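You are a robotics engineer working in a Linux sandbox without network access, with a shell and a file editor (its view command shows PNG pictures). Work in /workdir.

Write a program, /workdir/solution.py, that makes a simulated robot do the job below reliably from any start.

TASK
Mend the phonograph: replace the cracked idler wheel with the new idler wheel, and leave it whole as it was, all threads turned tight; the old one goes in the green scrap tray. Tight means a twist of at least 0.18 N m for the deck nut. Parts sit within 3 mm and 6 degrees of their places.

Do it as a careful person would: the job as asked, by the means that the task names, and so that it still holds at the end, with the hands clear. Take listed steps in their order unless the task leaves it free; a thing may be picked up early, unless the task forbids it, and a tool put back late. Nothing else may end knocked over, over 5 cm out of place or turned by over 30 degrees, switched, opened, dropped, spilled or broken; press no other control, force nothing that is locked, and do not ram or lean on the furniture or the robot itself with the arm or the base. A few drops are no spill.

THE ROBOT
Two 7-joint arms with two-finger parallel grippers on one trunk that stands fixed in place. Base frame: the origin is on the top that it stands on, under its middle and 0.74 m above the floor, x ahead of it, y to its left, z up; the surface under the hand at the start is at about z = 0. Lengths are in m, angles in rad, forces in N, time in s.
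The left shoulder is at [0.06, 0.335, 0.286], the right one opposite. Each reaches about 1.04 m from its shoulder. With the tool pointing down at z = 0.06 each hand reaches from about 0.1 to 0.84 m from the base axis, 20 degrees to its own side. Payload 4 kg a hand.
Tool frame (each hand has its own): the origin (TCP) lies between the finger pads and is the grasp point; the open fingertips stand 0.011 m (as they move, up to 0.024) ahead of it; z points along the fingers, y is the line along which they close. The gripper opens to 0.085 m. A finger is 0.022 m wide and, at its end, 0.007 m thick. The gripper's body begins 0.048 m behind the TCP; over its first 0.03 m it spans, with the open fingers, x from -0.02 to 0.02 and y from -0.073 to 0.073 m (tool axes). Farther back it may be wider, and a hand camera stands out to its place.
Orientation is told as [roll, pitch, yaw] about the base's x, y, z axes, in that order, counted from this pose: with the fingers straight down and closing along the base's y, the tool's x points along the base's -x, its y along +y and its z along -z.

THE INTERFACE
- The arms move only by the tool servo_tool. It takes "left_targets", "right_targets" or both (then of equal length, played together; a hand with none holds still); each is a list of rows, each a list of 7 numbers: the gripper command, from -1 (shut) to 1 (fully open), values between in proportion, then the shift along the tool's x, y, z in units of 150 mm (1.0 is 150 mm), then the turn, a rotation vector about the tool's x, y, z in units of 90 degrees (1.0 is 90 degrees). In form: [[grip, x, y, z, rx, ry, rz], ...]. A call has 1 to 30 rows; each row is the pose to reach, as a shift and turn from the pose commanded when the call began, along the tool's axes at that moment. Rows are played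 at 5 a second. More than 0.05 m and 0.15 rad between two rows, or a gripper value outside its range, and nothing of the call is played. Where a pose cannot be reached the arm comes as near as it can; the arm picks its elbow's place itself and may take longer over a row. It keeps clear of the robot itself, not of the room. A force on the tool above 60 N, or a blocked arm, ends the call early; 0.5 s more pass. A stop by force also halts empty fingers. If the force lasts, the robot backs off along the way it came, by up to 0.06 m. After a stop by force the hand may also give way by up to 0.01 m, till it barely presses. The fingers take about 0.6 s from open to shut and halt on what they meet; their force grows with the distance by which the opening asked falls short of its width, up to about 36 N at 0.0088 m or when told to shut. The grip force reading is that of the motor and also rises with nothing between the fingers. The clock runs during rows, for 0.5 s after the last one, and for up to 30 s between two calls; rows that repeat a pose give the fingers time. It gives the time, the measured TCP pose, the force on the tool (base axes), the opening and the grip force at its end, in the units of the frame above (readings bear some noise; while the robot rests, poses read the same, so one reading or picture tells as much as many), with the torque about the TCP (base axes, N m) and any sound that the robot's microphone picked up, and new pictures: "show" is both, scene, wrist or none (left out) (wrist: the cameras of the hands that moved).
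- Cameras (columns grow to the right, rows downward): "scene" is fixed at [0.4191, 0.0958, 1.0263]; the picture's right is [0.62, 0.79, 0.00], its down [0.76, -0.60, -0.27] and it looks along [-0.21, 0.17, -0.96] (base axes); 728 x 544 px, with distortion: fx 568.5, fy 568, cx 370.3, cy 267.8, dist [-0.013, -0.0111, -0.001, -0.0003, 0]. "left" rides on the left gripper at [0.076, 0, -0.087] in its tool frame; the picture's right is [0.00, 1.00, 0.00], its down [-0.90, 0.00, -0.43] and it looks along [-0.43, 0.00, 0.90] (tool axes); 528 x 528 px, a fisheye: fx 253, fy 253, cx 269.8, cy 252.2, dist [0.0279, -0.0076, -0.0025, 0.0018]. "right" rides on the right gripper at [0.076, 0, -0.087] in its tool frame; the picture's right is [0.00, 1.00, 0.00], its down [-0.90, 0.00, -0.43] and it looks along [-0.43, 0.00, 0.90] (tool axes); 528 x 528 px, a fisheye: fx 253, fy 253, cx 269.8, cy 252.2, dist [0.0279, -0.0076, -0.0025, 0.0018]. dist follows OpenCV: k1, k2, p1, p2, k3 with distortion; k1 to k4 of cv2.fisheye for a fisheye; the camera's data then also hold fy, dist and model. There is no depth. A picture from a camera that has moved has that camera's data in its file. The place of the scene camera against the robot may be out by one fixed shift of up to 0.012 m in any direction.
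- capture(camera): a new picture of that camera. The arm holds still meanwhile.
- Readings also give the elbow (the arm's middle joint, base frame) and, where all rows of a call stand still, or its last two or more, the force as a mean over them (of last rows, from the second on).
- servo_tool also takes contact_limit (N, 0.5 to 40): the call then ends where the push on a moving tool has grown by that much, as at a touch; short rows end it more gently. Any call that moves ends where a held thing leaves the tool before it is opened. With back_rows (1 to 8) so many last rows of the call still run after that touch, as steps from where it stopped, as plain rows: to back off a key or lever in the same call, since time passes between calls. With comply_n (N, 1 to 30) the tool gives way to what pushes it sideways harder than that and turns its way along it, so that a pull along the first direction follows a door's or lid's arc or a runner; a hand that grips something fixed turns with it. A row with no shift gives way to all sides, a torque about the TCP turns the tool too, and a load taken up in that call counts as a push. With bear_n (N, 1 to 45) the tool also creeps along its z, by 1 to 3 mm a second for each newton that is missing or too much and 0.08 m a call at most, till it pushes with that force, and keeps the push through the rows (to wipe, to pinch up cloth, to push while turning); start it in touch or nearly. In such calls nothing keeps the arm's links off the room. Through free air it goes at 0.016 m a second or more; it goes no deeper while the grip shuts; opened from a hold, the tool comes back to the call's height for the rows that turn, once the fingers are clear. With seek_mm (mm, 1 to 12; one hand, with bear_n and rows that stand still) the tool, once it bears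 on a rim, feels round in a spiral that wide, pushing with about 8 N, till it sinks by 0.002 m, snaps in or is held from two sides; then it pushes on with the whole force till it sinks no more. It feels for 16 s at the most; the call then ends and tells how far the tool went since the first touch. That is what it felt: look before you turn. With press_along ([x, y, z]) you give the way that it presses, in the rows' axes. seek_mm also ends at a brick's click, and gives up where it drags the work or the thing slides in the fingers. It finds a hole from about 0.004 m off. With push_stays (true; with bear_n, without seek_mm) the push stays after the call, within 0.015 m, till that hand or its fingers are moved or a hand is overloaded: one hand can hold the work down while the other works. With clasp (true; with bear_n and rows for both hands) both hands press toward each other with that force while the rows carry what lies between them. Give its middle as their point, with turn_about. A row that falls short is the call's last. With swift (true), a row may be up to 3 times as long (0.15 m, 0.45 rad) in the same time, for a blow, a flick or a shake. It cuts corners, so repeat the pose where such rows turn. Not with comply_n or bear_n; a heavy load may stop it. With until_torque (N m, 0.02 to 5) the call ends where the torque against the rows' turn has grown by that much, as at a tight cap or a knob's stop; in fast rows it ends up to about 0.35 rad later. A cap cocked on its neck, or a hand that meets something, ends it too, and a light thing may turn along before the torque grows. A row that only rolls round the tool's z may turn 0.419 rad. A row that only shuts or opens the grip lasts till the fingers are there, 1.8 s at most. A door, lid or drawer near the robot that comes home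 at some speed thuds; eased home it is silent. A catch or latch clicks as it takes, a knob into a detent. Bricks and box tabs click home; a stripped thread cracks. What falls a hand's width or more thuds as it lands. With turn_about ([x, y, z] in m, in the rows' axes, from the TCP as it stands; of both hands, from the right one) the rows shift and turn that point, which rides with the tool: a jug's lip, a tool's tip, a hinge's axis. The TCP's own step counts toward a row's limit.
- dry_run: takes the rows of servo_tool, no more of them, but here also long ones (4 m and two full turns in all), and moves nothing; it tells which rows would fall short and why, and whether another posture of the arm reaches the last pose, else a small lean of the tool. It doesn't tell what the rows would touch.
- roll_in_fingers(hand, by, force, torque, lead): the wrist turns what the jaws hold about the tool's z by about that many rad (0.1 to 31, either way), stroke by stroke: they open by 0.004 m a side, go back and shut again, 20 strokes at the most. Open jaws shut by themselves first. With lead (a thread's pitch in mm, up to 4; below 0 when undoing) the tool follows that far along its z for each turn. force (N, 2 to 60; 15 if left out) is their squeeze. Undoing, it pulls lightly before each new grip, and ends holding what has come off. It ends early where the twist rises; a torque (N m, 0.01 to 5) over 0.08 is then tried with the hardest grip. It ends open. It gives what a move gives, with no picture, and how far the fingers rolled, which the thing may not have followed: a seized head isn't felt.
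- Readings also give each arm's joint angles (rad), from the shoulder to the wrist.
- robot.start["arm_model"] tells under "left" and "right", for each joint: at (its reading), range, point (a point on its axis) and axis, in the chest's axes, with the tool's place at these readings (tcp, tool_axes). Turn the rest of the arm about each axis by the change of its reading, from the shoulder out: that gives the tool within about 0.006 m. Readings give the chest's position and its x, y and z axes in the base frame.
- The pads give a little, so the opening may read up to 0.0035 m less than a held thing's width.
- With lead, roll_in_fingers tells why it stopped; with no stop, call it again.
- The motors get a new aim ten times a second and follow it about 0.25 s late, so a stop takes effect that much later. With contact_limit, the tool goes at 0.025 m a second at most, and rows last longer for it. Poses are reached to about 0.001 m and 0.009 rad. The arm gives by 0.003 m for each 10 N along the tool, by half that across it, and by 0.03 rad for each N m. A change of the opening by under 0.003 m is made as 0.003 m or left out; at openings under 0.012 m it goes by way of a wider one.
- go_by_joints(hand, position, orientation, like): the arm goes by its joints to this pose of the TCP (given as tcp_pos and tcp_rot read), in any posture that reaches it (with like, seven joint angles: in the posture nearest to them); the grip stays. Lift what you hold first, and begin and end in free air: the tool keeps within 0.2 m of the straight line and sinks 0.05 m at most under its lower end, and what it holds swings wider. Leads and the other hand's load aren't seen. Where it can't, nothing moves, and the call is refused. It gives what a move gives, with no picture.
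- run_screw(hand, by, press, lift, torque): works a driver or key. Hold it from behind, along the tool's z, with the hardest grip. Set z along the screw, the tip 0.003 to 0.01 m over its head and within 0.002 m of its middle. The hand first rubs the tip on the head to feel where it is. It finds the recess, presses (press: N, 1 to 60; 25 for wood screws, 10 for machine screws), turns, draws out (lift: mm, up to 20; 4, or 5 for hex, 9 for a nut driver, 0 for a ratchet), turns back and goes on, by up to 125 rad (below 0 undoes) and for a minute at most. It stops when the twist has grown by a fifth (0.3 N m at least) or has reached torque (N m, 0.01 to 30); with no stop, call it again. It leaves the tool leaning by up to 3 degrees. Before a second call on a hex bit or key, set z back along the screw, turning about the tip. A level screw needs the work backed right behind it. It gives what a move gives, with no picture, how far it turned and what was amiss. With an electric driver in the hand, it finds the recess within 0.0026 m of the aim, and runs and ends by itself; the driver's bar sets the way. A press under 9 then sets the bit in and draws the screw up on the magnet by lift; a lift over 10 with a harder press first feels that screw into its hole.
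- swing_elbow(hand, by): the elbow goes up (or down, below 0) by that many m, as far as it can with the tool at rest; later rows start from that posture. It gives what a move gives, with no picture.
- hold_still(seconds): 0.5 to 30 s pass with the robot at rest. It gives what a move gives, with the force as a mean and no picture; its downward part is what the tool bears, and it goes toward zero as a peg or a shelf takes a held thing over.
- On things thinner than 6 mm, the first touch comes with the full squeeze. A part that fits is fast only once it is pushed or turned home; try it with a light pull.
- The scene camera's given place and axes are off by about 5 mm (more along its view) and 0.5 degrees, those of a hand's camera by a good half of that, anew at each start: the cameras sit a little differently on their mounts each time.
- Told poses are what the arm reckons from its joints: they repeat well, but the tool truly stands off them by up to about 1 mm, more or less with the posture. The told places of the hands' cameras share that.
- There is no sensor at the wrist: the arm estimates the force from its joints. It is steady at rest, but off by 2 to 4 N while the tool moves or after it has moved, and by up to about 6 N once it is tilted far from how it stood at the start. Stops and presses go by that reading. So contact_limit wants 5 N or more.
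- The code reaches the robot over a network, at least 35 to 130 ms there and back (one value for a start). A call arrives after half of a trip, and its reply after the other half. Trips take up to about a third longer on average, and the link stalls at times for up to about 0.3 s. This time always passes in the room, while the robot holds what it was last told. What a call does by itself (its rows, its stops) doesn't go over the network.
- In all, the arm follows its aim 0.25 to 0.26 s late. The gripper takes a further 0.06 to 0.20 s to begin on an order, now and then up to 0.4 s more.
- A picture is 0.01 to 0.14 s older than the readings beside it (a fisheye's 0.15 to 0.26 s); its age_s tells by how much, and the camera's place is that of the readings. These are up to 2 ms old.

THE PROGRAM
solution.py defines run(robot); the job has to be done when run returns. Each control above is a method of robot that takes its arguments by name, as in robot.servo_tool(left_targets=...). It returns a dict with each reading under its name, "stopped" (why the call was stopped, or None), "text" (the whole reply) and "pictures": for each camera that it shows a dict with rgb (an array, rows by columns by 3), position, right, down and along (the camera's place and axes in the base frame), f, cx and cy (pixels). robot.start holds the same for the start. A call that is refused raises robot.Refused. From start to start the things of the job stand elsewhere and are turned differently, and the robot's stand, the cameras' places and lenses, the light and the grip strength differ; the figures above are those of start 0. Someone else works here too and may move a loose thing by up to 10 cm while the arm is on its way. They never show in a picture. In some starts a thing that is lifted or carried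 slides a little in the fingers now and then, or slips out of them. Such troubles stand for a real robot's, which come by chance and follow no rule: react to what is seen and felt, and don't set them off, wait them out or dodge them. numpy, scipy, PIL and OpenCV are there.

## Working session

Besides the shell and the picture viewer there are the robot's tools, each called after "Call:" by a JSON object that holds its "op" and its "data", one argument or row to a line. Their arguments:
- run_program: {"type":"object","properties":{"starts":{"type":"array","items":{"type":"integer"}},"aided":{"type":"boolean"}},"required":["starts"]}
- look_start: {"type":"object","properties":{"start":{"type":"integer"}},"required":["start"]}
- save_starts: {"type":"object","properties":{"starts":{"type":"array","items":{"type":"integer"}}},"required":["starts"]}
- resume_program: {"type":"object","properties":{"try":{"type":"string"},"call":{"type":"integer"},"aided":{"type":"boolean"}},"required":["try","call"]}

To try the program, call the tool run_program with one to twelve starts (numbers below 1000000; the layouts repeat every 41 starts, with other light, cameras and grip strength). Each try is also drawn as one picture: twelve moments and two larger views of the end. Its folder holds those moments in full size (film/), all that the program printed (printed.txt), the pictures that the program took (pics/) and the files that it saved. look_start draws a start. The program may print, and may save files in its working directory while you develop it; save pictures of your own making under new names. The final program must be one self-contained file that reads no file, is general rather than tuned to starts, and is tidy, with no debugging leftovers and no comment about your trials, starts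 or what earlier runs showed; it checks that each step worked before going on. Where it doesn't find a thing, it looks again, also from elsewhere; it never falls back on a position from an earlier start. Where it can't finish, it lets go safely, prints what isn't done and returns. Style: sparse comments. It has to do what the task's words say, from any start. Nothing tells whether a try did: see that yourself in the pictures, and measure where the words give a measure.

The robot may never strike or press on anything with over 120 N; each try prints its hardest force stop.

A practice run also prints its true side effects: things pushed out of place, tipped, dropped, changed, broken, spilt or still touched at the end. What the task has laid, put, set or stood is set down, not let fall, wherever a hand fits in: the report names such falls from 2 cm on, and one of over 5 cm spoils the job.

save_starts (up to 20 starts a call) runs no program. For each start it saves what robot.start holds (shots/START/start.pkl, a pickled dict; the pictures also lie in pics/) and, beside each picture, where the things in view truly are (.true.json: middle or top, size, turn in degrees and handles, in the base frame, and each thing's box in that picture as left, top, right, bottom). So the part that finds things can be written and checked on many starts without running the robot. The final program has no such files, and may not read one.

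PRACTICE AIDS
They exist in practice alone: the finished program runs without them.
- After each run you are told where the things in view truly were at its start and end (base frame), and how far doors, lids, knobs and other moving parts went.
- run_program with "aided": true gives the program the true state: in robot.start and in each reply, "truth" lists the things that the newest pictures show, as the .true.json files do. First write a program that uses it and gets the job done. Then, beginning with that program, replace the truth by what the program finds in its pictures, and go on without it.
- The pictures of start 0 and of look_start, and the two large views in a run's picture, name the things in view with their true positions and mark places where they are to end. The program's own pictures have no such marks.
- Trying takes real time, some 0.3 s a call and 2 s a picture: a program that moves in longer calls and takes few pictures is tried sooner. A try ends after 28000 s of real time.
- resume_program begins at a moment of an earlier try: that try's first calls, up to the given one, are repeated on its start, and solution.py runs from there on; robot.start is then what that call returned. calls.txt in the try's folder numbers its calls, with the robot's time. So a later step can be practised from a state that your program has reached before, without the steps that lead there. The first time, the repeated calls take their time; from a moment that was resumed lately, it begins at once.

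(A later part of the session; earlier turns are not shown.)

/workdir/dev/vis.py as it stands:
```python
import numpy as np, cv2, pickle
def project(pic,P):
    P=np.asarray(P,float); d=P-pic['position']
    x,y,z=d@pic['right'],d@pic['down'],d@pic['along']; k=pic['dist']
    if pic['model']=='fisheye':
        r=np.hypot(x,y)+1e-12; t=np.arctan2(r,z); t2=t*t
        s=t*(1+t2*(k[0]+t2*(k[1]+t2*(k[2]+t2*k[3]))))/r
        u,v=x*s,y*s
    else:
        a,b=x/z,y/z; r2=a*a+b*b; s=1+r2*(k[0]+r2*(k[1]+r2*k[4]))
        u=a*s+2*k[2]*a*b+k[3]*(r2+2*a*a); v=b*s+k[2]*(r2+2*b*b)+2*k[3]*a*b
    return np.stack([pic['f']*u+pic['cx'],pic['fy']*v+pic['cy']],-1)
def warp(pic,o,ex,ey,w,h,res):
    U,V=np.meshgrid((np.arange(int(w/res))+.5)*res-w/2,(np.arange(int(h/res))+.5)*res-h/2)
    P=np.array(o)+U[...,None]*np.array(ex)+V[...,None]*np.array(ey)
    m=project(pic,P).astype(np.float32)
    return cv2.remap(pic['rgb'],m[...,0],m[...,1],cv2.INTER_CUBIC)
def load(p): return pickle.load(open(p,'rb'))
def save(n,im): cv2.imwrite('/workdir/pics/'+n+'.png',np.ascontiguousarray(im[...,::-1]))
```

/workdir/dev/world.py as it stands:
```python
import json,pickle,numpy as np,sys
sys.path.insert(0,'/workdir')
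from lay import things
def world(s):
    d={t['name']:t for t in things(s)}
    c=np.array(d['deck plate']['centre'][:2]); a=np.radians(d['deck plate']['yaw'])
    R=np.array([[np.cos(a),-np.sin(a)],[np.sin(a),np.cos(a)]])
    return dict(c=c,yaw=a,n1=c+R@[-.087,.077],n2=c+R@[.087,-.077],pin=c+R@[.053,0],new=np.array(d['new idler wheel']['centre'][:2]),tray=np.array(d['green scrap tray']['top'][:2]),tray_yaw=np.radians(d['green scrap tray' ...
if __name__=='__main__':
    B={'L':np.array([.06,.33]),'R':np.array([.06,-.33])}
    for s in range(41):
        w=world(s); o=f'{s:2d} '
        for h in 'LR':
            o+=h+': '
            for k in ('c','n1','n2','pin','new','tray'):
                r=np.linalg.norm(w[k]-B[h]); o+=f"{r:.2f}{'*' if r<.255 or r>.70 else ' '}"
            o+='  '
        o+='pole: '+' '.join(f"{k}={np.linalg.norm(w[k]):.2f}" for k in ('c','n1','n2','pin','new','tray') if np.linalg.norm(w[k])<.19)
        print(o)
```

View /workdir/pics/r77.png

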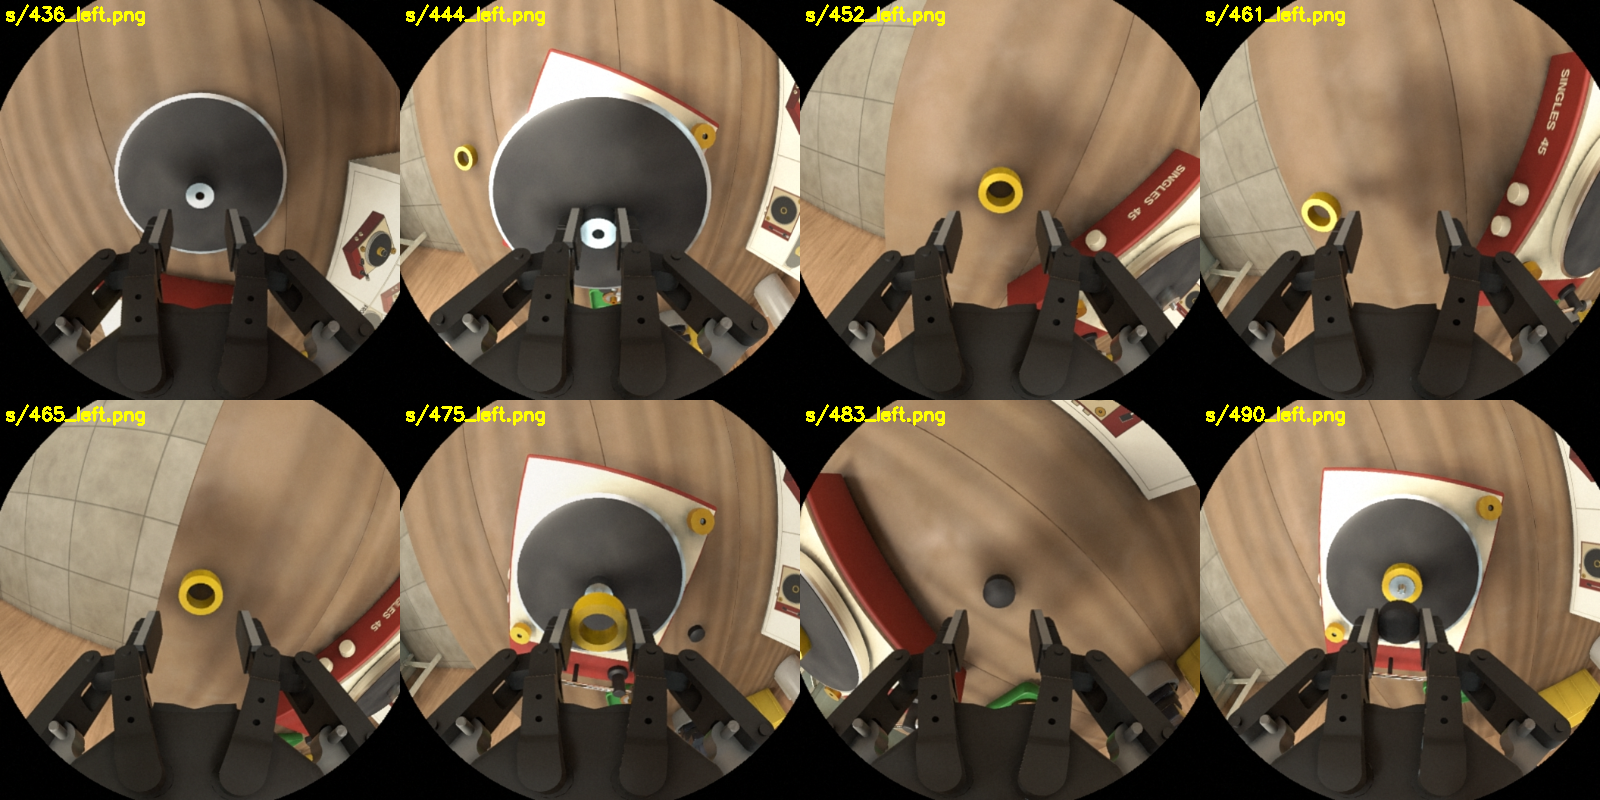

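Call:
{"op": "run_program", "data": {
  "starts": [42,43,46,48,49,50,51,52,53,54,55,56]
}}

```text
start 42: the program ran to its end; ended at 526 s after 245 calls; force stops 0; side effects: none; picture: runs/024_start42/film.png
truly, at the start (base frame, m): phonograph case middle [0.36, -0.22, 0.053], turned 151.0 degrees; new idler wheel middle [0.171, -0.37, 0.009], turned -131.0 degrees; deck plate middle [0.379, -0.236, 0.064], turned 151.0 degrees; turntable platter middle [0.379, -0.236, 0.079], turned 151.0 degrees; singles adaptor ring middle [0.379, -0.236, 0.086], turned 151.0 degrees; deck nut middle [0.417, -0.346, 0.067], turned 151.0 degrees; deck nut middle [0.342, -0.126, 0.067], turned 151.0 degrees; spindle cap middle [0.379, -0.236, 0.104], turned 151.0 degrees; green scrap tray top [0.078, -0.105, 0.004], turned -46.0 degrees
truly, at the end (base frame, m): phonograph case middle [0.36, -0.22, 0.053], turned 151.0 degrees; new idler wheel middle [0.162, -0.278, 0.009], turned -148.0 degrees; deck plate middle [0.589, -0.475, 0.009], turned 119.0 degrees; turntable platter middle [0.215, 0.049, 0.017], turned -162.0 degrees; singles adaptor ring middle [0.363, -0.026, 0.008], turned -180.0 degrees; idler keeper cap middle [0.544, -0.296, 0.005], turned 132.0 degrees; deck nut middle [0.59, -0.237, 0.008], turned -103.0 degrees; deck nut middle [0.425, -0.535, 0.008], turned 174.0 degrees; spindle cap middle [0.363, -0.476, 0.008], turned 102.0 degrees; cracked idler wheel middle [0.075, -0.106, 0.013], turned 121.0 degrees; green scrap tray top [0.078, -0.105, 0.004], turned -46.0 degrees
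Trying again: the platter is no longer in the hand.
Trying again: the new wheel is no longer in the hand.
Trying again: the fingers missed the new wheel.
Trying again: the new wheel had to be sought.
Stopped: no hand can bring the new wheel to the seat. Not done: new wheel to the seat, keeper cap to the seat, deck plate to the seat, front nut to the seat, rear nut to the seat, platter to the seat, adaptor ring to the seat, spindle cap to the seat

start 43: the program ran to its end; ended at 392 s after 154 calls; force stops 0; side effects: none; picture: runs/024_start43/film.png
truly, at the start (base frame, m): phonograph case middle [0.452, -0.014, 0.053], turned 131.0 degrees; new idler wheel middle [0.647, 0.211, 0.009], turned -133.0 degrees; deck plate middle [0.465, -0.036, 0.064], turned 131.0 degrees; turntable platter middle [0.465, -0.036, 0.079], turned 131.0 degrees; singles adaptor ring middle [0.465, -0.036, 0.086], turned 131.0 degrees; deck nut middle [0.464, -0.152, 0.067], turned 131.0 degrees; deck nut middle [0.466, 0.08, 0.067], turned 131.0 degrees; spindle cap middle [0.465, -0.036, 0.104], turned 131.0 degrees; green scrap tray top [0.201, 0.061, 0.004], turned 10.0 degrees; leaflet middle [0.443, -0.335, 0.133], turned 174.0 degrees; scrap tray middle [0.201, 0.061, 0.011], turned -170.0 degrees
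truly, at the end (base frame, m): phonograph case middle [0.452, -0.014, 0.053], turned 131.0 degrees; new idler wheel middle [0.647, 0.211, 0.009], turned -133.0 degrees; deck plate middle [0.465, -0.036, 0.064], turned 131.0 degrees; turntable platter middle [0.706, -0.125, 0.017], turned 116.0 degrees; singles adaptor ring middle [0.135, 0.189, 0.008], turned 158.0 degrees; deck nut middle [0.225, -0.051, 0.008], turned -83.0 degrees; deck nut middle [0.471, 0.081, 0.074], turned -51.0 degrees; spindle cap middle [0.283, -0.112, 0.008], turned 142.0 degrees; green scrap tray top [0.201, 0.061, 0.004], turned 10.0 degrees; leaflet middle [0.443, -0.335, 0.133], turned 174.0 degrees
Trying again: the front nut is no longer in the hand.
Stopped: no hand can bring the front nut to the table. Not done: front nut to the table, deck plate to the table, keeper cap to the table, old wheel to the tray, new wheel to the seat, keeper cap to the seat, deck plate to the seat, front nut to the seat, rear nut to the seat, platter to the seat, adaptor ring to the seat, spindle cap to the seat

start 46: the program ran to its end; ended at 962 s after 486 calls; force stops 0; side effects: none; picture: runs/024_start46/film.png
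truly, at the start (base frame, m): phonograph case middle [0.404, 0.049, 0.053], turned 155.0 degrees; new idler wheel middle [0.634, 0.03, 0.009], turned 135.0 degrees; deck plate middle [0.425, 0.034, 0.064], turned 155.0 degrees; turntable platter middle [0.425, 0.034, 0.079], turned 155.0 degrees; singles adaptor ring middle [0.425, 0.034, 0.086], turned 155.0 degrees; deck nut middle [0.471, -0.072, 0.067], turned 155.0 degrees; deck nut middle [0.378, 0.14, 0.067], turned 155.0 degrees; spindle cap middle [0.425, 0.034, 0.104], turned 155.0 degrees; green scrap tray top [0.148, -0.03, 0.004], turned 18.0 degrees; leaflet middle [0.359, -0.265, 0.133], turned 165.0 degrees; scrap tray middle [0.148, -0.03, 0.011], turned -162.0 degrees
truly, at the end (base frame, m): phonograph case middle [0.403, 0.048, 0.053], turned 155.0 degrees; new idler wheel middle [0.375, 0.056, 0.034], turned 110.0 degrees; deck plate middle [0.424, 0.034, 0.064], turned 155.0 degrees; turntable platter middle [0.423, 0.034, 0.079], turned 155.0 degrees; singles adaptor ring middle [0.423, 0.034, 0.086], turned 154.0 degrees; deck nut middle [0.47, -0.073, 0.066], turned -67.0 degrees; deck nut middle [0.377, 0.14, 0.067], turned -173.0 degrees; spindle cap middle [0.424, 0.033, 0.104], turned 155.0 degrees; cracked idler wheel middle [0.151, -0.026, 0.013], turned -175.0 degrees; green scrap tray top [0.148, -0.03, 0.004], turned 18.0 degrees; leaflet middle [0.359, -0.265, 0.133], turned 165.0 degrees
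Trying again: the front nut is no longer in the hand.

start 48: the program ran to its end; ended at 613 s after 260 calls; force stops 0; side effects: none; picture: runs/024_start48/film.png
truly, at the start (base frame, m): phonograph case middle [0.294, -0.096, 0.053], turned 32.0 degrees; new idler wheel middle [0.062, -0.146, 0.009], turned 67.0 degrees; deck plate middle [0.27, -0.105, 0.064], turned 32.0 degrees; turntable platter middle [0.27, -0.105, 0.079], turned 32.0 degrees; singles adaptor ring middle [0.27, -0.105, 0.086], turned 32.0 degrees; deck nut middle [0.155, -0.085, 0.067], turned 32.0 degrees; deck nut middle [0.384, -0.125, 0.067], turned 32.0 degrees; spindle cap middle [0.27, -0.105, 0.104], turned 32.0 degrees; green scrap tray top [0.578, -0.05, 0.004], turned -158.0 degrees; scrap tray middle [0.578, -0.05, 0.011], turned 22.0 degrees; leaflet middle [0.411, 0.216, 0.133], turned -3.0 degrees
truly, at the end (base frame, m): phonograph case middle [0.294, -0.096, 0.053], turned 32.0 degrees; new idler wheel middle [0.315, -0.078, 0.034], turned 129.0 degrees; deck plate middle [0.461, -0.178, 0.045], turned 31.0 degrees; turntable platter middle [-0.076, -0.179, 0.017], turned 79.0 degrees; singles adaptor ring middle [0.466, 0.03, 0.008], turned 54.0 degrees; idler keeper cap middle [0.315, -0.077, 0.049], turned 23.0 degrees; deck nut middle [0.225, 0.046, 0.008], turned 143.0 degrees; deck nut middle [0.135, -0.211, 0.008], turned -164.0 degrees; spindle cap middle [0.163, 0.032, 0.008], turned 27.0 degrees; cracked idler wheel middle [0.579, -0.052, 0.013], turned 19.0 degrees; green scrap tray top [0.578, -0.05, 0.004], turned -158.0 degrees
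Trying again: the deck plate is no longer in the hand.
Stopped: no hand can bring the deck plate to the seat. Not done: deck plate to the seat, front nut to the seat, rear nut to the seat, platter to the seat, adaptor ring to the seat, spindle cap to the seat

start 49: the program ran to its end; ended at 920 s after 474 calls; force stops 0; side effects: none; picture: runs/024_start49/film.png
truly, at the start (base frame, m): phonograph case middle [0.495, 0.187, 0.053], turned 179.0 degrees; new idler wheel middle [0.635, 0.022, 0.009], turned -144.0 degrees; deck plate middle [0.52, 0.182, 0.064], turned 179.0 degrees; turntable platter middle [0.52, 0.182, 0.079], turned 179.0 degrees; singles adaptor ring middle [0.52, 0.182, 0.086], turned 179.0 degrees; deck nut middle [0.605, 0.103, 0.067], turned 179.0 degrees; deck nut middle [0.434, 0.26, 0.067], turned 179.0 degrees; spindle cap middle [0.52, 0.182, 0.104], turned 179.0 degrees; green scrap tray top [0.235, 0.271, 0.004], turned -10.0 degrees; leaflet middle [0.309, -0.173, 0.133], turned 179.0 degrees; scrap tray middle [0.235, 0.271, 0.011], turned 170.0 degrees
truly, at the end (base frame, m): phonograph case middle [0.495, 0.187, 0.053], turned 179.0 degrees; deck plate middle [0.519, 0.181, 0.064], turned 179.0 degrees; turntable platter middle [0.519, 0.181, 0.079], turned 179.0 degrees; singles adaptor ring middle [0.52, 0.181, 0.086], turned 179.0 degrees; deck nut middle [0.605, 0.103, 0.066], turned -16.0 degrees; deck nut middle [0.434, 0.261, 0.066], turned -30.0 degrees; spindle cap middle [0.52, 0.182, 0.104], turned 180.0 degrees; cracked idler wheel middle [0.233, 0.272, 0.013], turned -145.0 degrees; green scrap tray top [0.235, 0.271, 0.004], turned -10.0 degrees

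start 50: the program ran to its end; ended at 889 s after 437 calls; force stops 0; side effects: none; picture: runs/024_start50/film.png
truly, at the start (base frame, m): phonograph case middle [0.303, 0.02, 0.053], turned 179.0 degrees; new idler wheel middle [0.35, 0.331, 0.009], turned -33.0 degrees; deck plate middle [0.327, 0.015, 0.064], turned 179.0 degrees; turntable platter middle [0.327, 0.015, 0.079], turned 179.0 degrees; singles adaptor ring middle [0.327, 0.015, 0.086], turned 179.0 degrees; deck nut middle [0.413, -0.064, 0.067], turned 179.0 degrees; deck nut middle [0.242, 0.094, 0.067], turned 179.0 degrees; spindle cap middle [0.327, 0.015, 0.104], turned 179.0 degrees; green scrap tray top [0.089, 0.152, 0.004], turned -10.0 degrees; leaflet middle [0.432, -0.237, 0.133], turned 170.0 degrees
truly, at the end (base frame, m): phonograph case middle [0.303, 0.02, 0.053], turned 179.0 degrees; deck plate middle [0.327, 0.014, 0.064], turned 179.0 degrees; turntable platter middle [0.328, 0.015, 0.079], turned 179.0 degrees; singles adaptor ring middle [0.327, 0.014, 0.086], turned 179.0 degrees; deck nut middle [0.413, -0.064, 0.067], turned -14.0 degrees; deck nut middle [0.242, 0.093, 0.066], turned -118.0 degrees; spindle cap middle [0.327, 0.015, 0.104], turned 178.0 degrees; cracked idler wheel middle [0.091, 0.152, 0.013], turned -159.0 degrees; green scrap tray top [0.089, 0.152, 0.004], turned -10.0 degrees; leaflet middle [0.432, -0.237, 0.133], turned 170.0 degrees

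start 51: the program ran to its end; ended at 943 s after 464 calls; force stops 0; side effects: none; picture: runs/024_start51/film.png
truly, at the start (base frame, m): phonograph case middle [0.276, 0.026, 0.053], turned -27.0 degrees; new idler wheel middle [0.129, -0.25, 0.009], turned -35.0 degrees; deck plate middle [0.256, 0.042, 0.064], turned -27.0 degrees; turntable platter middle [0.256, 0.042, 0.079], turned -27.0 degrees; singles adaptor ring middle [0.256, 0.042, 0.086], turned -27.0 degrees; deck nut middle [0.213, 0.15, 0.067], turned -27.0 degrees; deck nut middle [0.298, -0.066, 0.067], turned -27.0 degrees; spindle cap middle [0.256, 0.042, 0.104], turned -27.0 degrees; green scrap tray top [0.539, 0.051, 0.004], turned -171.0 degrees; leaflet middle [0.352, 0.373, 0.133], turned 4.0 degrees; scrap tray middle [0.539, 0.051, 0.011], turned 9.0 degrees; parts bin middle [0.8, 0.28, 0.063], turned 0.0 degrees
truly, at the end (base frame, m): phonograph case middle [0.275, 0.025, 0.053], turned -27.0 degrees; new idler wheel middle [0.302, 0.017, 0.034], turned -3.0 degrees; deck plate middle [0.255, 0.042, 0.064], turned -27.0 degrees; turntable platter middle [0.255, 0.041, 0.079], turned -27.0 degrees; singles adaptor ring middle [0.254, 0.042, 0.086], turned -27.0 degrees; deck nut middle [0.212, 0.149, 0.066], turned 111.0 degrees; deck nut middle [0.298, -0.067, 0.066], turned 141.0 degrees; spindle cap middle [0.255, 0.041, 0.104], turned -26.0 degrees; cracked idler wheel middle [0.54, 0.047, 0.013], turned 1.0 degrees; green scrap tray top [0.54, 0.051, 0.004], turned -171.0 degrees

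start 52: the program ran to its end; ended at 940 s after 473 calls; force stops 0; side effects: none; picture: runs/024_start52/film.png
truly, at the start (base frame, m): phonograph case middle [0.253, -0.112, 0.053], turned 23.0 degrees; new idler wheel middle [0.19, 0.102, 0.009], turned -69.0 degrees; deck plate middle [0.228, -0.117, 0.064], turned 23.0 degrees; turntable platter middle [0.228, -0.117, 0.079], turned 23.0 degrees; singles adaptor ring middle [0.228, -0.117, 0.086], turned 23.0 degrees; deck nut middle [0.118, -0.08, 0.067], turned 23.0 degrees; deck nut middle [0.338, -0.154, 0.067], turned 23.0 degrees; spindle cap middle [0.228, -0.117, 0.104], turned 23.0 degrees; green scrap tray top [0.541, -0.027, 0.004], turned 163.0 degrees; scrap tray middle [0.541, -0.027, 0.011], turned -17.0 degrees; leaflet middle [0.377, 0.303, 0.133], turned 6.0 degrees; parts bin middle [0.8, 0.28, 0.063], turned 0.0 degrees
truly, at the end (base frame, m): phonograph case middle [0.252, -0.113, 0.053], turned 23.0 degrees; deck plate middle [0.226, -0.118, 0.064], turned 23.0 degrees; turntable platter middle [0.227, -0.118, 0.079], turned 23.0 degrees; singles adaptor ring middle [0.226, -0.118, 0.086], turned 23.0 degrees; deck nut middle [0.117, -0.081, 0.066], turned -120.0 degrees; deck nut middle [0.337, -0.155, 0.067], turned 157.0 degrees; spindle cap middle [0.227, -0.118, 0.104], turned 23.0 degrees; cracked idler wheel middle [0.537, -0.024, 0.013], turned 16.0 degrees; green scrap tray top [0.541, -0.027, 0.004], turned 163.0 degrees; leaflet middle [0.377, 0.303, 0.133], turned 6.0 degrees

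start 53: the program ran to its end; ended at 1025 s after 516 calls; force stops 0; side effects: none; picture: runs/024_start53/film.png
truly, at the start (base frame, m): phonograph case middle [0.237, -0.159, 0.053], turned -97.0 degrees; new idler wheel middle [0.305, 0.038, 0.009], turned -163.0 degrees; deck plate middle [0.245, -0.135, 0.064], turned -97.0 degrees; turntable platter middle [0.245, -0.135, 0.079], turned -97.0 degrees; singles adaptor ring middle [0.245, -0.135, 0.086], turned -97.0 degrees; deck nut middle [0.331, -0.058, 0.067], turned -97.0 degrees; deck nut middle [0.158, -0.212, 0.067], turned -97.0 degrees; spindle cap middle [0.245, -0.135, 0.104], turned -97.0 degrees; green scrap tray top [0.285, -0.47, 0.004], turned 75.0 degrees; leaflet middle [0.585, -0.227, 0.133], turned -93.0 degrees; scrap tray middle [0.285, -0.47, 0.011], turned -105.0 degrees; parts bin middle [0.58, -0.7, 0.063], turned -90.0 degrees
truly, at the end (base frame, m): phonograph case middle [0.237, -0.159, 0.053], turned -97.0 degrees; deck plate middle [0.245, -0.136, 0.064], turned -97.0 degrees; turntable platter middle [0.245, -0.135, 0.079], turned -96.0 degrees; singles adaptor ring middle [0.245, -0.135, 0.086], turned -97.0 degrees; deck nut middle [0.332, -0.058, 0.067], turned 107.0 degrees; deck nut middle [0.158, -0.212, 0.067], turned 61.0 degrees; spindle cap middle [0.245, -0.135, 0.104], turned -97.0 degrees; cracked idler wheel middle [0.286, -0.469, 0.013], turned 177.0 degrees; green scrap tray top [0.285, -0.47, 0.004], turned 75.0 degrees; leaflet middle [0.585, -0.227, 0.133], turned -93.0 degrees

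start 54: the program ran to its end; ended at 936 s after 452 calls; force stops 0; side effects: none; picture: runs/024_start54/film.png
truly, at the start (base frame, m): phonograph case middle [0.464, 0.048, 0.053], turned 155.0 degrees; new idler wheel middle [0.705, -0.024, 0.009], turned 27.0 degrees; deck plate middle [0.485, 0.033, 0.064], turned 155.0 degrees; turntable platter middle [0.485, 0.033, 0.079], turned 155.0 degrees; singles adaptor ring middle [0.485, 0.033, 0.086], turned 155.0 degrees; deck nut middle [0.531, -0.074, 0.067], turned 155.0 degrees; deck nut middle [0.439, 0.139, 0.067], turned 155.0 degrees; spindle cap middle [0.485, 0.033, 0.104], turned 155.0 degrees; green scrap tray top [0.163, 0.078, 0.004], turned -20.0 degrees; leaflet middle [0.365, -0.362, 0.133], turned 173.0 degrees; scrap tray middle [0.163, 0.078, 0.011], turned 160.0 degrees
truly, at the end (base frame, m): phonograph case middle [0.463, 0.048, 0.053], turned 156.0 degrees; deck plate middle [0.484, 0.035, 0.064], turned 156.0 degrees; turntable platter middle [0.484, 0.034, 0.079], turned 156.0 degrees; singles adaptor ring middle [0.484, 0.034, 0.086], turned 156.0 degrees; deck nut middle [0.531, -0.073, 0.066], turned -47.0 degrees; deck nut middle [0.437, 0.14, 0.067], turned -43.0 degrees; spindle cap middle [0.484, 0.034, 0.104], turned 157.0 degrees; cracked idler wheel middle [0.16, 0.08, 0.013], turned 117.0 degrees; green scrap tray top [0.163, 0.078, 0.004], turned -20.0 degrees

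start 55: the program ran to its end; ended at 890 s after 455 calls; force stops 0; side effects: none; picture: runs/024_start55/film.png
truly, at the start (base frame, m): phonograph case middle [0.431, 0.158, 0.053], turned 153.0 degrees; new idler wheel middle [0.68, 0.041, 0.009], turned -121.0 degrees; deck plate middle [0.451, 0.142, 0.064], turned 153.0 degrees; turntable platter middle [0.451, 0.142, 0.079], turned 153.0 degrees; singles adaptor ring middle [0.451, 0.142, 0.086], turned 153.0 degrees; deck nut middle [0.494, 0.034, 0.067], turned 153.0 degrees; deck nut middle [0.408, 0.25, 0.067], turned 153.0 degrees; spindle cap middle [0.451, 0.142, 0.104], turned 153.0 degrees; green scrap tray top [0.179, -0.065, 0.004], turned 25.0 degrees; scrap tray middle [0.179, -0.065, 0.011], turned -155.0 degrees; leaflet middle [0.418, -0.332, 0.133], turned 166.0 degrees
truly, at the end (base frame, m): phonograph case middle [0.433, 0.159, 0.053], turned 156.0 degrees; deck plate middle [0.454, 0.144, 0.064], turned 156.0 degrees; turntable platter middle [0.454, 0.144, 0.079], turned 155.0 degrees; singles adaptor ring middle [0.453, 0.144, 0.086], turned 155.0 degrees; deck nut middle [0.501, 0.038, 0.067], turned -129.0 degrees; deck nut middle [0.406, 0.25, 0.067], turned -29.0 degrees; spindle cap middle [0.453, 0.144, 0.104], turned 155.0 degrees; cracked idler wheel middle [0.18, -0.067, 0.013], turned 118.0 degrees; green scrap tray top [0.179, -0.065, 0.004], turned 25.0 degrees
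Trying again: the rear nut is not where it was.

start 56: the program ran to its end; ended at 883 s after 441 calls; force stops 0; side effects: none; picture: runs/024_start56/film.png
truly, at the start (base frame, m): phonograph case middle [0.351, 0.073, 0.053], turned -178.0 degrees; new idler wheel middle [0.615, 0.064, 0.009], turned -166.0 degrees; deck plate middle [0.376, 0.069, 0.064], turned -178.0 degrees; turntable platter middle [0.376, 0.069, 0.079], turned -178.0 degrees; singles adaptor ring middle [0.376, 0.069, 0.086], turned -178.0 degrees; deck nut middle [0.465, -0.005, 0.067], turned -178.0 degrees; deck nut middle [0.287, 0.143, 0.067], turned -178.0 degrees; spindle cap middle [0.376, 0.069, 0.104], turned -178.0 degrees; green scrap tray top [0.128, 0.034, 0.004], turned 4.0 degrees; leaflet middle [0.4, -0.24, 0.133], turned 162.0 degrees
truly, at the end (base frame, m): phonograph case middle [0.349, 0.074, 0.053], turned -178.0 degrees; deck plate middle [0.374, 0.07, 0.064], turned -178.0 degrees; turntable platter middle [0.374, 0.071, 0.079], turned -178.0 degrees; singles adaptor ring middle [0.374, 0.071, 0.086], turned -178.0 degrees; deck nut middle [0.464, -0.003, 0.067], turned -24.0 degrees; deck nut middle [0.284, 0.144, 0.066], turned -44.0 degrees; spindle cap middle [0.374, 0.07, 0.104], turned -178.0 degrees; cracked idler wheel middle [0.128, 0.034, 0.013], turned 98.0 degrees; green scrap tray top [0.128, 0.034, 0.004], turned 4.0 degrees
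Trying again: the platter is not where it was.
```

View /workdir/runs/024_start42/film.png

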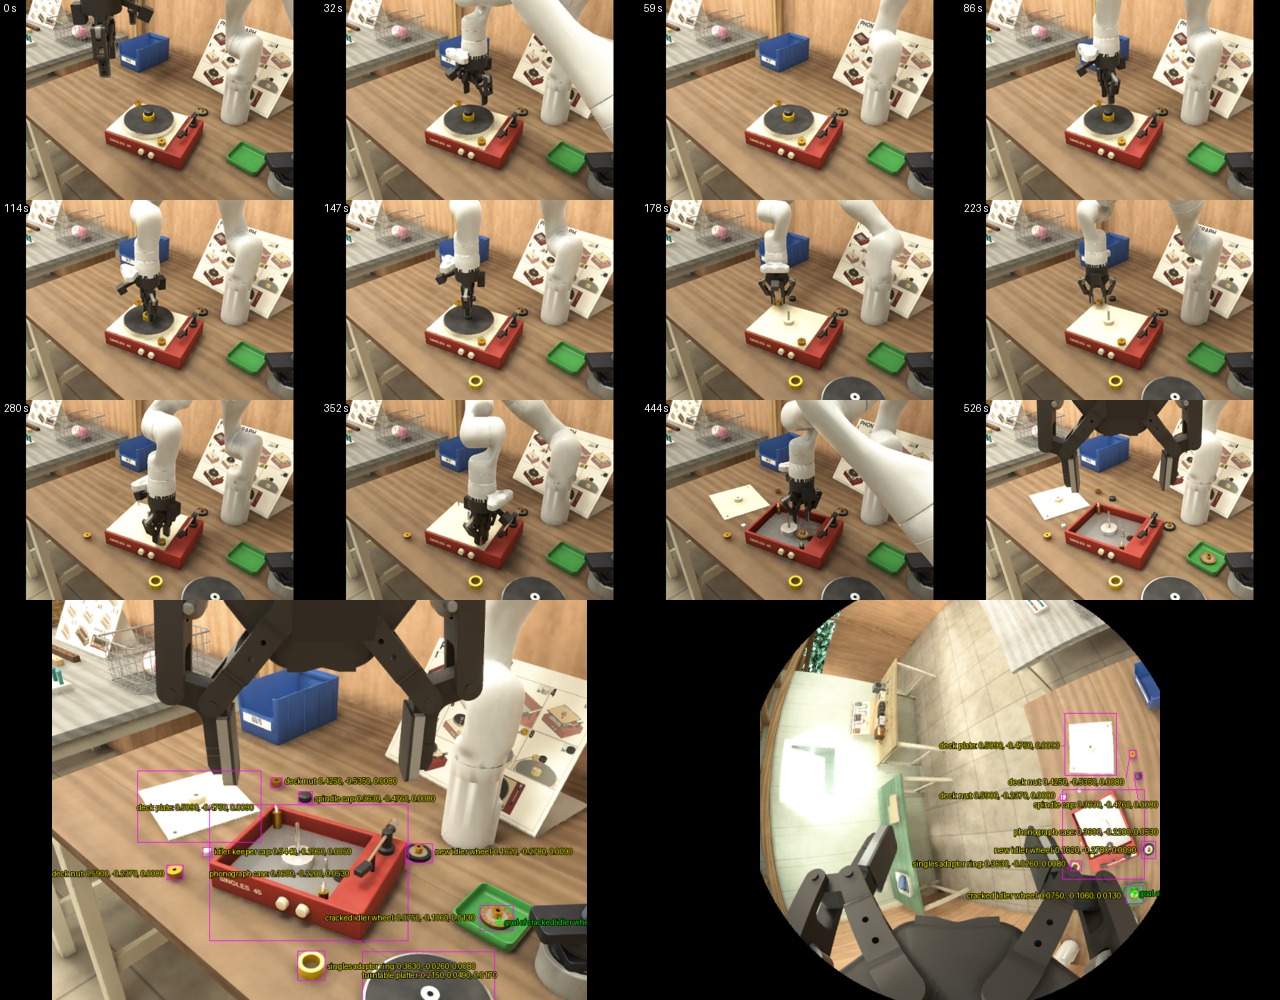

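View /workdir/runs/024_start43/film.png

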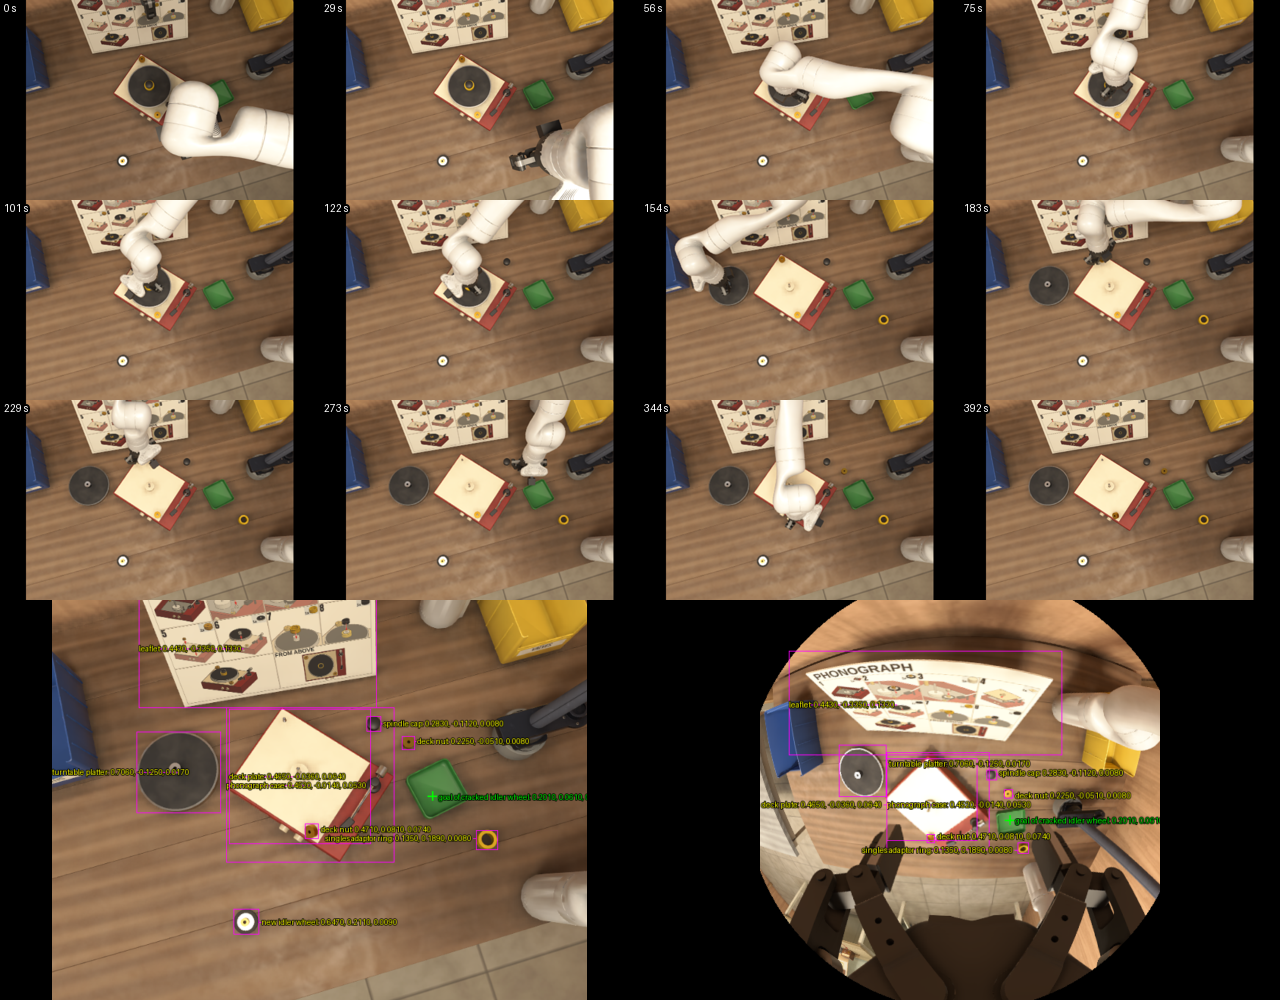

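View /workdir/runs/024_start48/film.png

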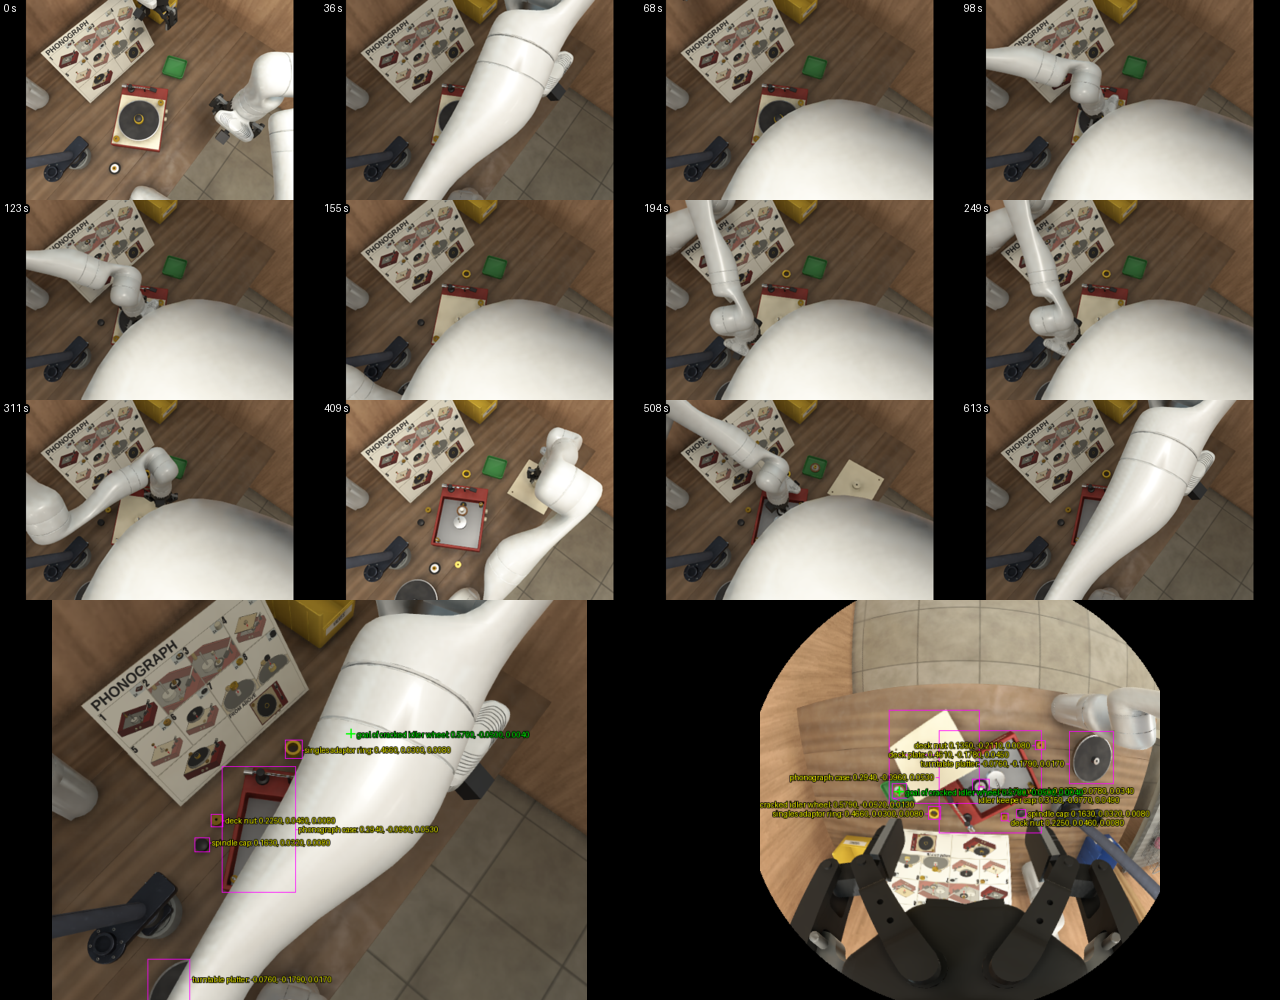

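```bash
cd /workdir; grep -l "left the tool\|no longer" runs/0*/log.txt | wc -l; for f in $(grep -l "no longer" runs/0*/log.txt); do echo "== $f"; grep -B2 "no longer" $f | grep -v "^--" | grep -v '^  ' | sed -E 's/ F \[.*\] Tz [^ ]+//; s/ gf [^ ]+ q3,7 [^ ]+ [^ ]+//' | cut -c1-230; done
```

```text
9
== runs/018_start23/log.txt
408 876.5 take/lift/shift r 2 [0.7151, -0.161, 0.0477] [0.005, -0.004, 3.14] w 0.023 
409 878.4 fit/go r 14 [0.6238, -0.1139, 0.1641] [0.002, 0.003, -2.993] w 0.0 heard: thud | stopped in row 7 (right hand): the held thing left the tool; the commanded pose is now the measured one
!! Trying again: the platter is no longer in the hand.
== runs/020_start29/log.txt
632 1193.6 take/lift/shift l 2 [0.1219, 0.7171, 0.049] [0.002, 0.003, -1.477] w 0.0218 
633 1194.7 fit/go l 21 [0.1224, 0.7174, 0.1452] [0.002, 0.005, -1.477] w 0.0 stopped in row 3 (left hand): the held thing left the tool; the commanded pose is now the measured one
!! Trying again: the platter is no longer in the hand.
== runs/020_start7/log.txt
465 964.5 take/lift/shift l 2 [-0.0903, -0.1959, 0.048] [-0.007, -0.136, 2.796] w 0.022 
466 965.7 fit/go l 17 [-0.0894, -0.1956, 0.1582] [0.004, -0.136, 2.792] w 0.0 stopped in row 3 (left hand): the held thing left the tool; the commanded pose is now the measured one
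!! Trying again: the platter is no longer in the hand.
== runs/021_start11/log.txt
348 712.3 take/lift/shift r 2 [0.3493, 0.1092, 0.0341] [-0.001, 0.0, -2.216] w 0.0255 
349 714.4 fit/go/travel r 24 [0.2772, 0.0725, 0.1487] [0.003, 0.002, -1.707] w 0.0 heard: thud | stopped in row 8 (right hand): the held thing left the tool; the commanded pose is now the measured one
!! Trying again: the rear nut is no longer in the hand.
== runs/021_start27/log.txt
488 927.0 take/lift/shift l 2 [0.5083, 0.0556, 0.047] [0.007, -0.004, 2.344] w 0.0221 
489 928.2 fit/go/travel l 15 [0.4935, 0.0375, 0.1662] [-0.005, -0.002, 2.306] w 0.0 stopped in row 4 (left hand): the held thing left the tool; the commanded pose is now the measured one
!! Trying again: the platter is no longer in the hand.
== runs/021_start40/log.txt
314 636.8 take/lift/shift l 2 [0.3891, -0.1541, 0.0348] [0.0, 0.005, 2.166] w 0.024 
315 638.0 fit/go/travel l 25 [0.3934, -0.1505, 0.1504] [0.003, 0.005, 2.199] w 0.0 stopped in row 4 (left hand): the held thing left the tool; the commanded pose is now the measured one
!! Trying again: the rear nut is no longer in the hand.
== runs/022_start15/log.txt
145 366.8 take/unscrew/shift l 4 [0.2855, 0.1427, 0.0957] [0.003, -0.002, -2.26] w 0.0241 
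146 368.3 take/unscrew/shift l 3 [0.2846, 0.1424, 0.1053] [0.003, -0.005, -2.264] w 0.0 stopped in row 3 (left hand): the held thing left the tool; the commanded pose is now the measured one
!! Trying again: the front nut is no longer in the hand.
== runs/022_start8/log.txt
53 115.6 take/lift/shift l 5 [0.5201, 0.1812, 0.1286] [0.002, 0.004, 2.864] w 0.0367 
54 118.2 set_down/go/travel l 13 [0.4142, 0.3781, 0.0859] [0.0, -0.003, -3.011] w 0.0 stopped in row 10 (left hand): the held thing left the tool; the commanded pose is now the measured one
!! Trying again: the adaptor ring is no longer in the hand.
```

```bash
cd /workdir; cat dev/lib.py dev/res.py; python - <<'E'
import glob,cv2,numpy as np
rows=[]
for r in ('42','43','48'):
    fs=sorted(glob.glob(f'runs/024_start{r}/pics/*.png'))[-4:]
    rows.append(np.hstack([cv2.putText(cv2.resize(cv2.imread(f),(440,440)),r+f[-14:],(5,20),0,0.6,(0,255,255),2) for f in fs]))
cv2.imwrite('pics/r.png',np.vstack(rows))
E
```

```text
import sys,glob,pickle,time
sys.path.insert(0,'/workdir/dev')
exec(''.join(open(f).read() for f in sorted(glob.glob('/workdir/src/[a-z]_*.py'))))
from vis import load,save
from world import world
np.set_printoptions(precision=2,suppress=True,linewidth=170)
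def mkview(pic,read=None,mount=None):
    read=read or pic['read']; v=View(pic,mount)
    if v.fisheye:
        h=min(HANDS,key=lambda h:np.linalg.norm(np.array(read[h+'_tcp_pos'])-pic['position']))
        v.hand=h; v.pos=np.array(read[h+'_tcp_pos']); v.rot=Rotation.from_euler('xyz',read[h+'_tcp_rot']).as_matrix()@FLIP
        v.hide_hand(v.pos,v.rot,read[h+'_grip_width'])
    return v
def lv(p,mount=None): return mkview(load(p),mount=mount)
def startviews(s):
    st=load(f'/workdir/shots/{s}/start.pkl'); return [mkview(st['pictures'][c],st) for c in('left','right','scene')]
S12=[0,1,4,6,9,10,16,21,26,29,34,38]
def rv(run,n,mount='own'):
    """view n of a run + its record"""
    import os
    from PIL import Image
    d=pickle.load(open(f'/workdir/runs/{run}/v{n:03d}.pkl','rb'))
    vs=sorted(glob.glob(f'/workdir/runs/{run}/v*.pkl')); f=[p for p in sorted(glob.glob(f'/workdir/runs/{run}/pics/*.png')) if '/000_' not in p]
    d['rgb']=np.array(Image.open(f[vs.index(f'/workdir/runs/{run}/v{n:03d}.pkl')]).convert('RGB'))
    d['position']=d['pose'][0]+d['pose'][1]@[0.076,0,-0.087]
    v=View(d,d['mount'] if isinstance(mount,str) else mount); v.hide_hand(*d['pose'],d['width']); v.d=d
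    return v
def crop(v,p,r=40,k=8,edges=None,pose=None,mask=False):
    c=np.round(v.project(np.array(p[:3],float))).astype(int); im=np.pad(v.rgb*(1-0.5*mask*(v.free==0))[...,None],((r,r),(r,r),(0,0)))
    c=np.clip(c,0,[v.rgb.shape[1]-1,v.rgb.shape[0]-1])
    im=cv2.resize(im[c[1]:c[1]+2*r,c[0]:c[0]+2*r].astype(np.uint8),None,fx=k,fy=k,interpolation=cv2.INTER_CUBIC)
    if edges is not None:
        for ps,col in zip(pose if isinstance(pose,list) else [pose],[(255,0,0),(0,255,0),(0,0,255)]):
            pts,_,_=facing(v,edges,ps)
            for q in v.project(carry(ps,pts)) if len(pts) else []: cv2.circle(im,tuple(np.round((q-c+r+0.5)*k).astype(int).tolist()),2,col,-1)
    return im
def tile(ims,cols):
    ims=ims+[0*ims[0]]*(-len(ims)%cols)
    return np.vstack([np.hstack(ims[i:i+cols]) for i in range(0,len(ims),cols)])
TN={'spindle cap': 'spindle cap', 'adaptor ring': 'singles adaptor ring', 'platter': 'turntable platter', 'rear nut': 'deck nut', 'front nut': 'deck nut', 'deck plate': 'deck plate', 'keeper cap': 'keeper', 'old wheel': 'cracked idler', 'new wheel': 'new idler'}
def tpose(d,name,near=None):
    c=[t for t in d['truth'] or [] if TN.get(name,name) in t['name'] and 'centre' in t and 'goal' not in t['name']]
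    if not c: return None
    t=c[0] if near is None else min(c,key=lambda t:np.linalg.norm(np.array(t['centre'][:2])-near[:2]))
    return np.array([*t['centre'][:2],t['foot_top_z'][0],np.radians(t['yaw'])])
def rbench(run,n=None):
    fs=sorted(glob.glob(f'/workdir/runs/{run}/v*.pkl')); f=[p for p in fs if n is None or int(p[4+len(p.rsplit('/',1)[0])-2:-4])<=n][-1]
    st=pickle.load(open(f,'rb'))['state']; b=Bench(); b.case,b.tray,b.leaflet=st['case'],st['tray'],st['leaflet']
    b.map_centre,b.room,b.doubt,b.bins,_=pickle.load(open(f'/workdir/runs/{run}/map.pkl','rb'))
    for k,(s,p,u) in st['parts'].items(): b.parts[k].seated,b.parts[k].pose,b.parts[k].undone=s,p,u
    return b
"""res.py RUN CALL [body.py]: builds solution.py that resumes from the capture with this call number."""
import sys,glob,pickle,base64,subprocess,re
run,n=sys.argv[1],int(sys.argv[2])
vs=[pickle.load(open(f,'rb')) for f in sorted(glob.glob(f'/workdir/runs/{run}/v*.pkl'))]
vs=[v for v in vs if v]
d=[v for v in vs if v['n']<=n][-1]
mounts={v['hand']:v['mount'] for v in vs if v['mount'] is not None}
m=pickle.load(open(f'/workdir/runs/{run}/map.pkl','rb'))
m=(m[0],m[1].astype('float16'),m[2].astype('float16'),m[3],m[4])
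done=0; plan=None
for l in open(f'/workdir/runs/{run}/log.txt'):
    k=re.match(r'(\d+) ',l)
    if k and int(k.group(1))>n: break
    done+=l.startswith('## DONE')
    if l.startswith('## PLAN'): plan=l
blob=base64.b64encode(pickle.dumps(dict(state=d['state'],mounts=mounts,map=m,hand=d['hand'],done=done,plan=plan))).decode()
src=f'''
import base64 as _b64
_R = _pk.loads(_b64.b64decode("{blob}"))
def _restore(robot):
    job = Job(robot); b = job.bench; st = _R['state']
    b.case, b.tray, b.leaflet = st['case'], st['tray'], st['leaflet']
    b.map_centre, b.room, b.doubt, b.bins = _R['map'][0], _R['map'][1].astype(float), _R['map'][2].astype(float), _R['map'][3]
    for k, (s, p, u) in st['parts'].items(): b.parts[k].seated, b.parts[k].pose, b.parts[k].undone = s, p, u
    for h, a in job.arms.items(): a.mount = _R['mounts'].get(h); a.folded = h != _R['hand']
    job.arm = job.arms[_R['hand']]; job.foot = st['foot']; job.arm.opening = float(job.arm.width)
    import re
    k = re.search(r'-> (\\w+) (\\w+) lean (\\S+) turn (\\S+) \\[(.*)\\]', _R['plan'])
    plan = Plan(k.group(2), np.radians(float(k.group(3))), np.radians(float(k.group(4))), np.array(k.group(5).split(), float), k.group(1))
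    if st['held']:
        part = job.held = b.parts[st['held']]; job.arm.opening = 0.0
        pose = np.array([*job.foot_now(), stance(job.arm.pose[1])[0] - plan.turn])
        job.load = (carry(pose, part.outline()) - job.arm.pose[0]) @ job.arm.pose[1]
        plan.target[3] = pose[3]
    return job, plan
'''
if len(sys.argv)>3: src+=open(sys.argv[3]).read()
open('/tmp/x_res.py','w').write(src)
print('done steps',done,plan,'held',d['state']['held'],'at capture',d['n'])
subprocess.run(['/workdir/dev/mk.sh','dev','/tmp/x_res.py'])
```

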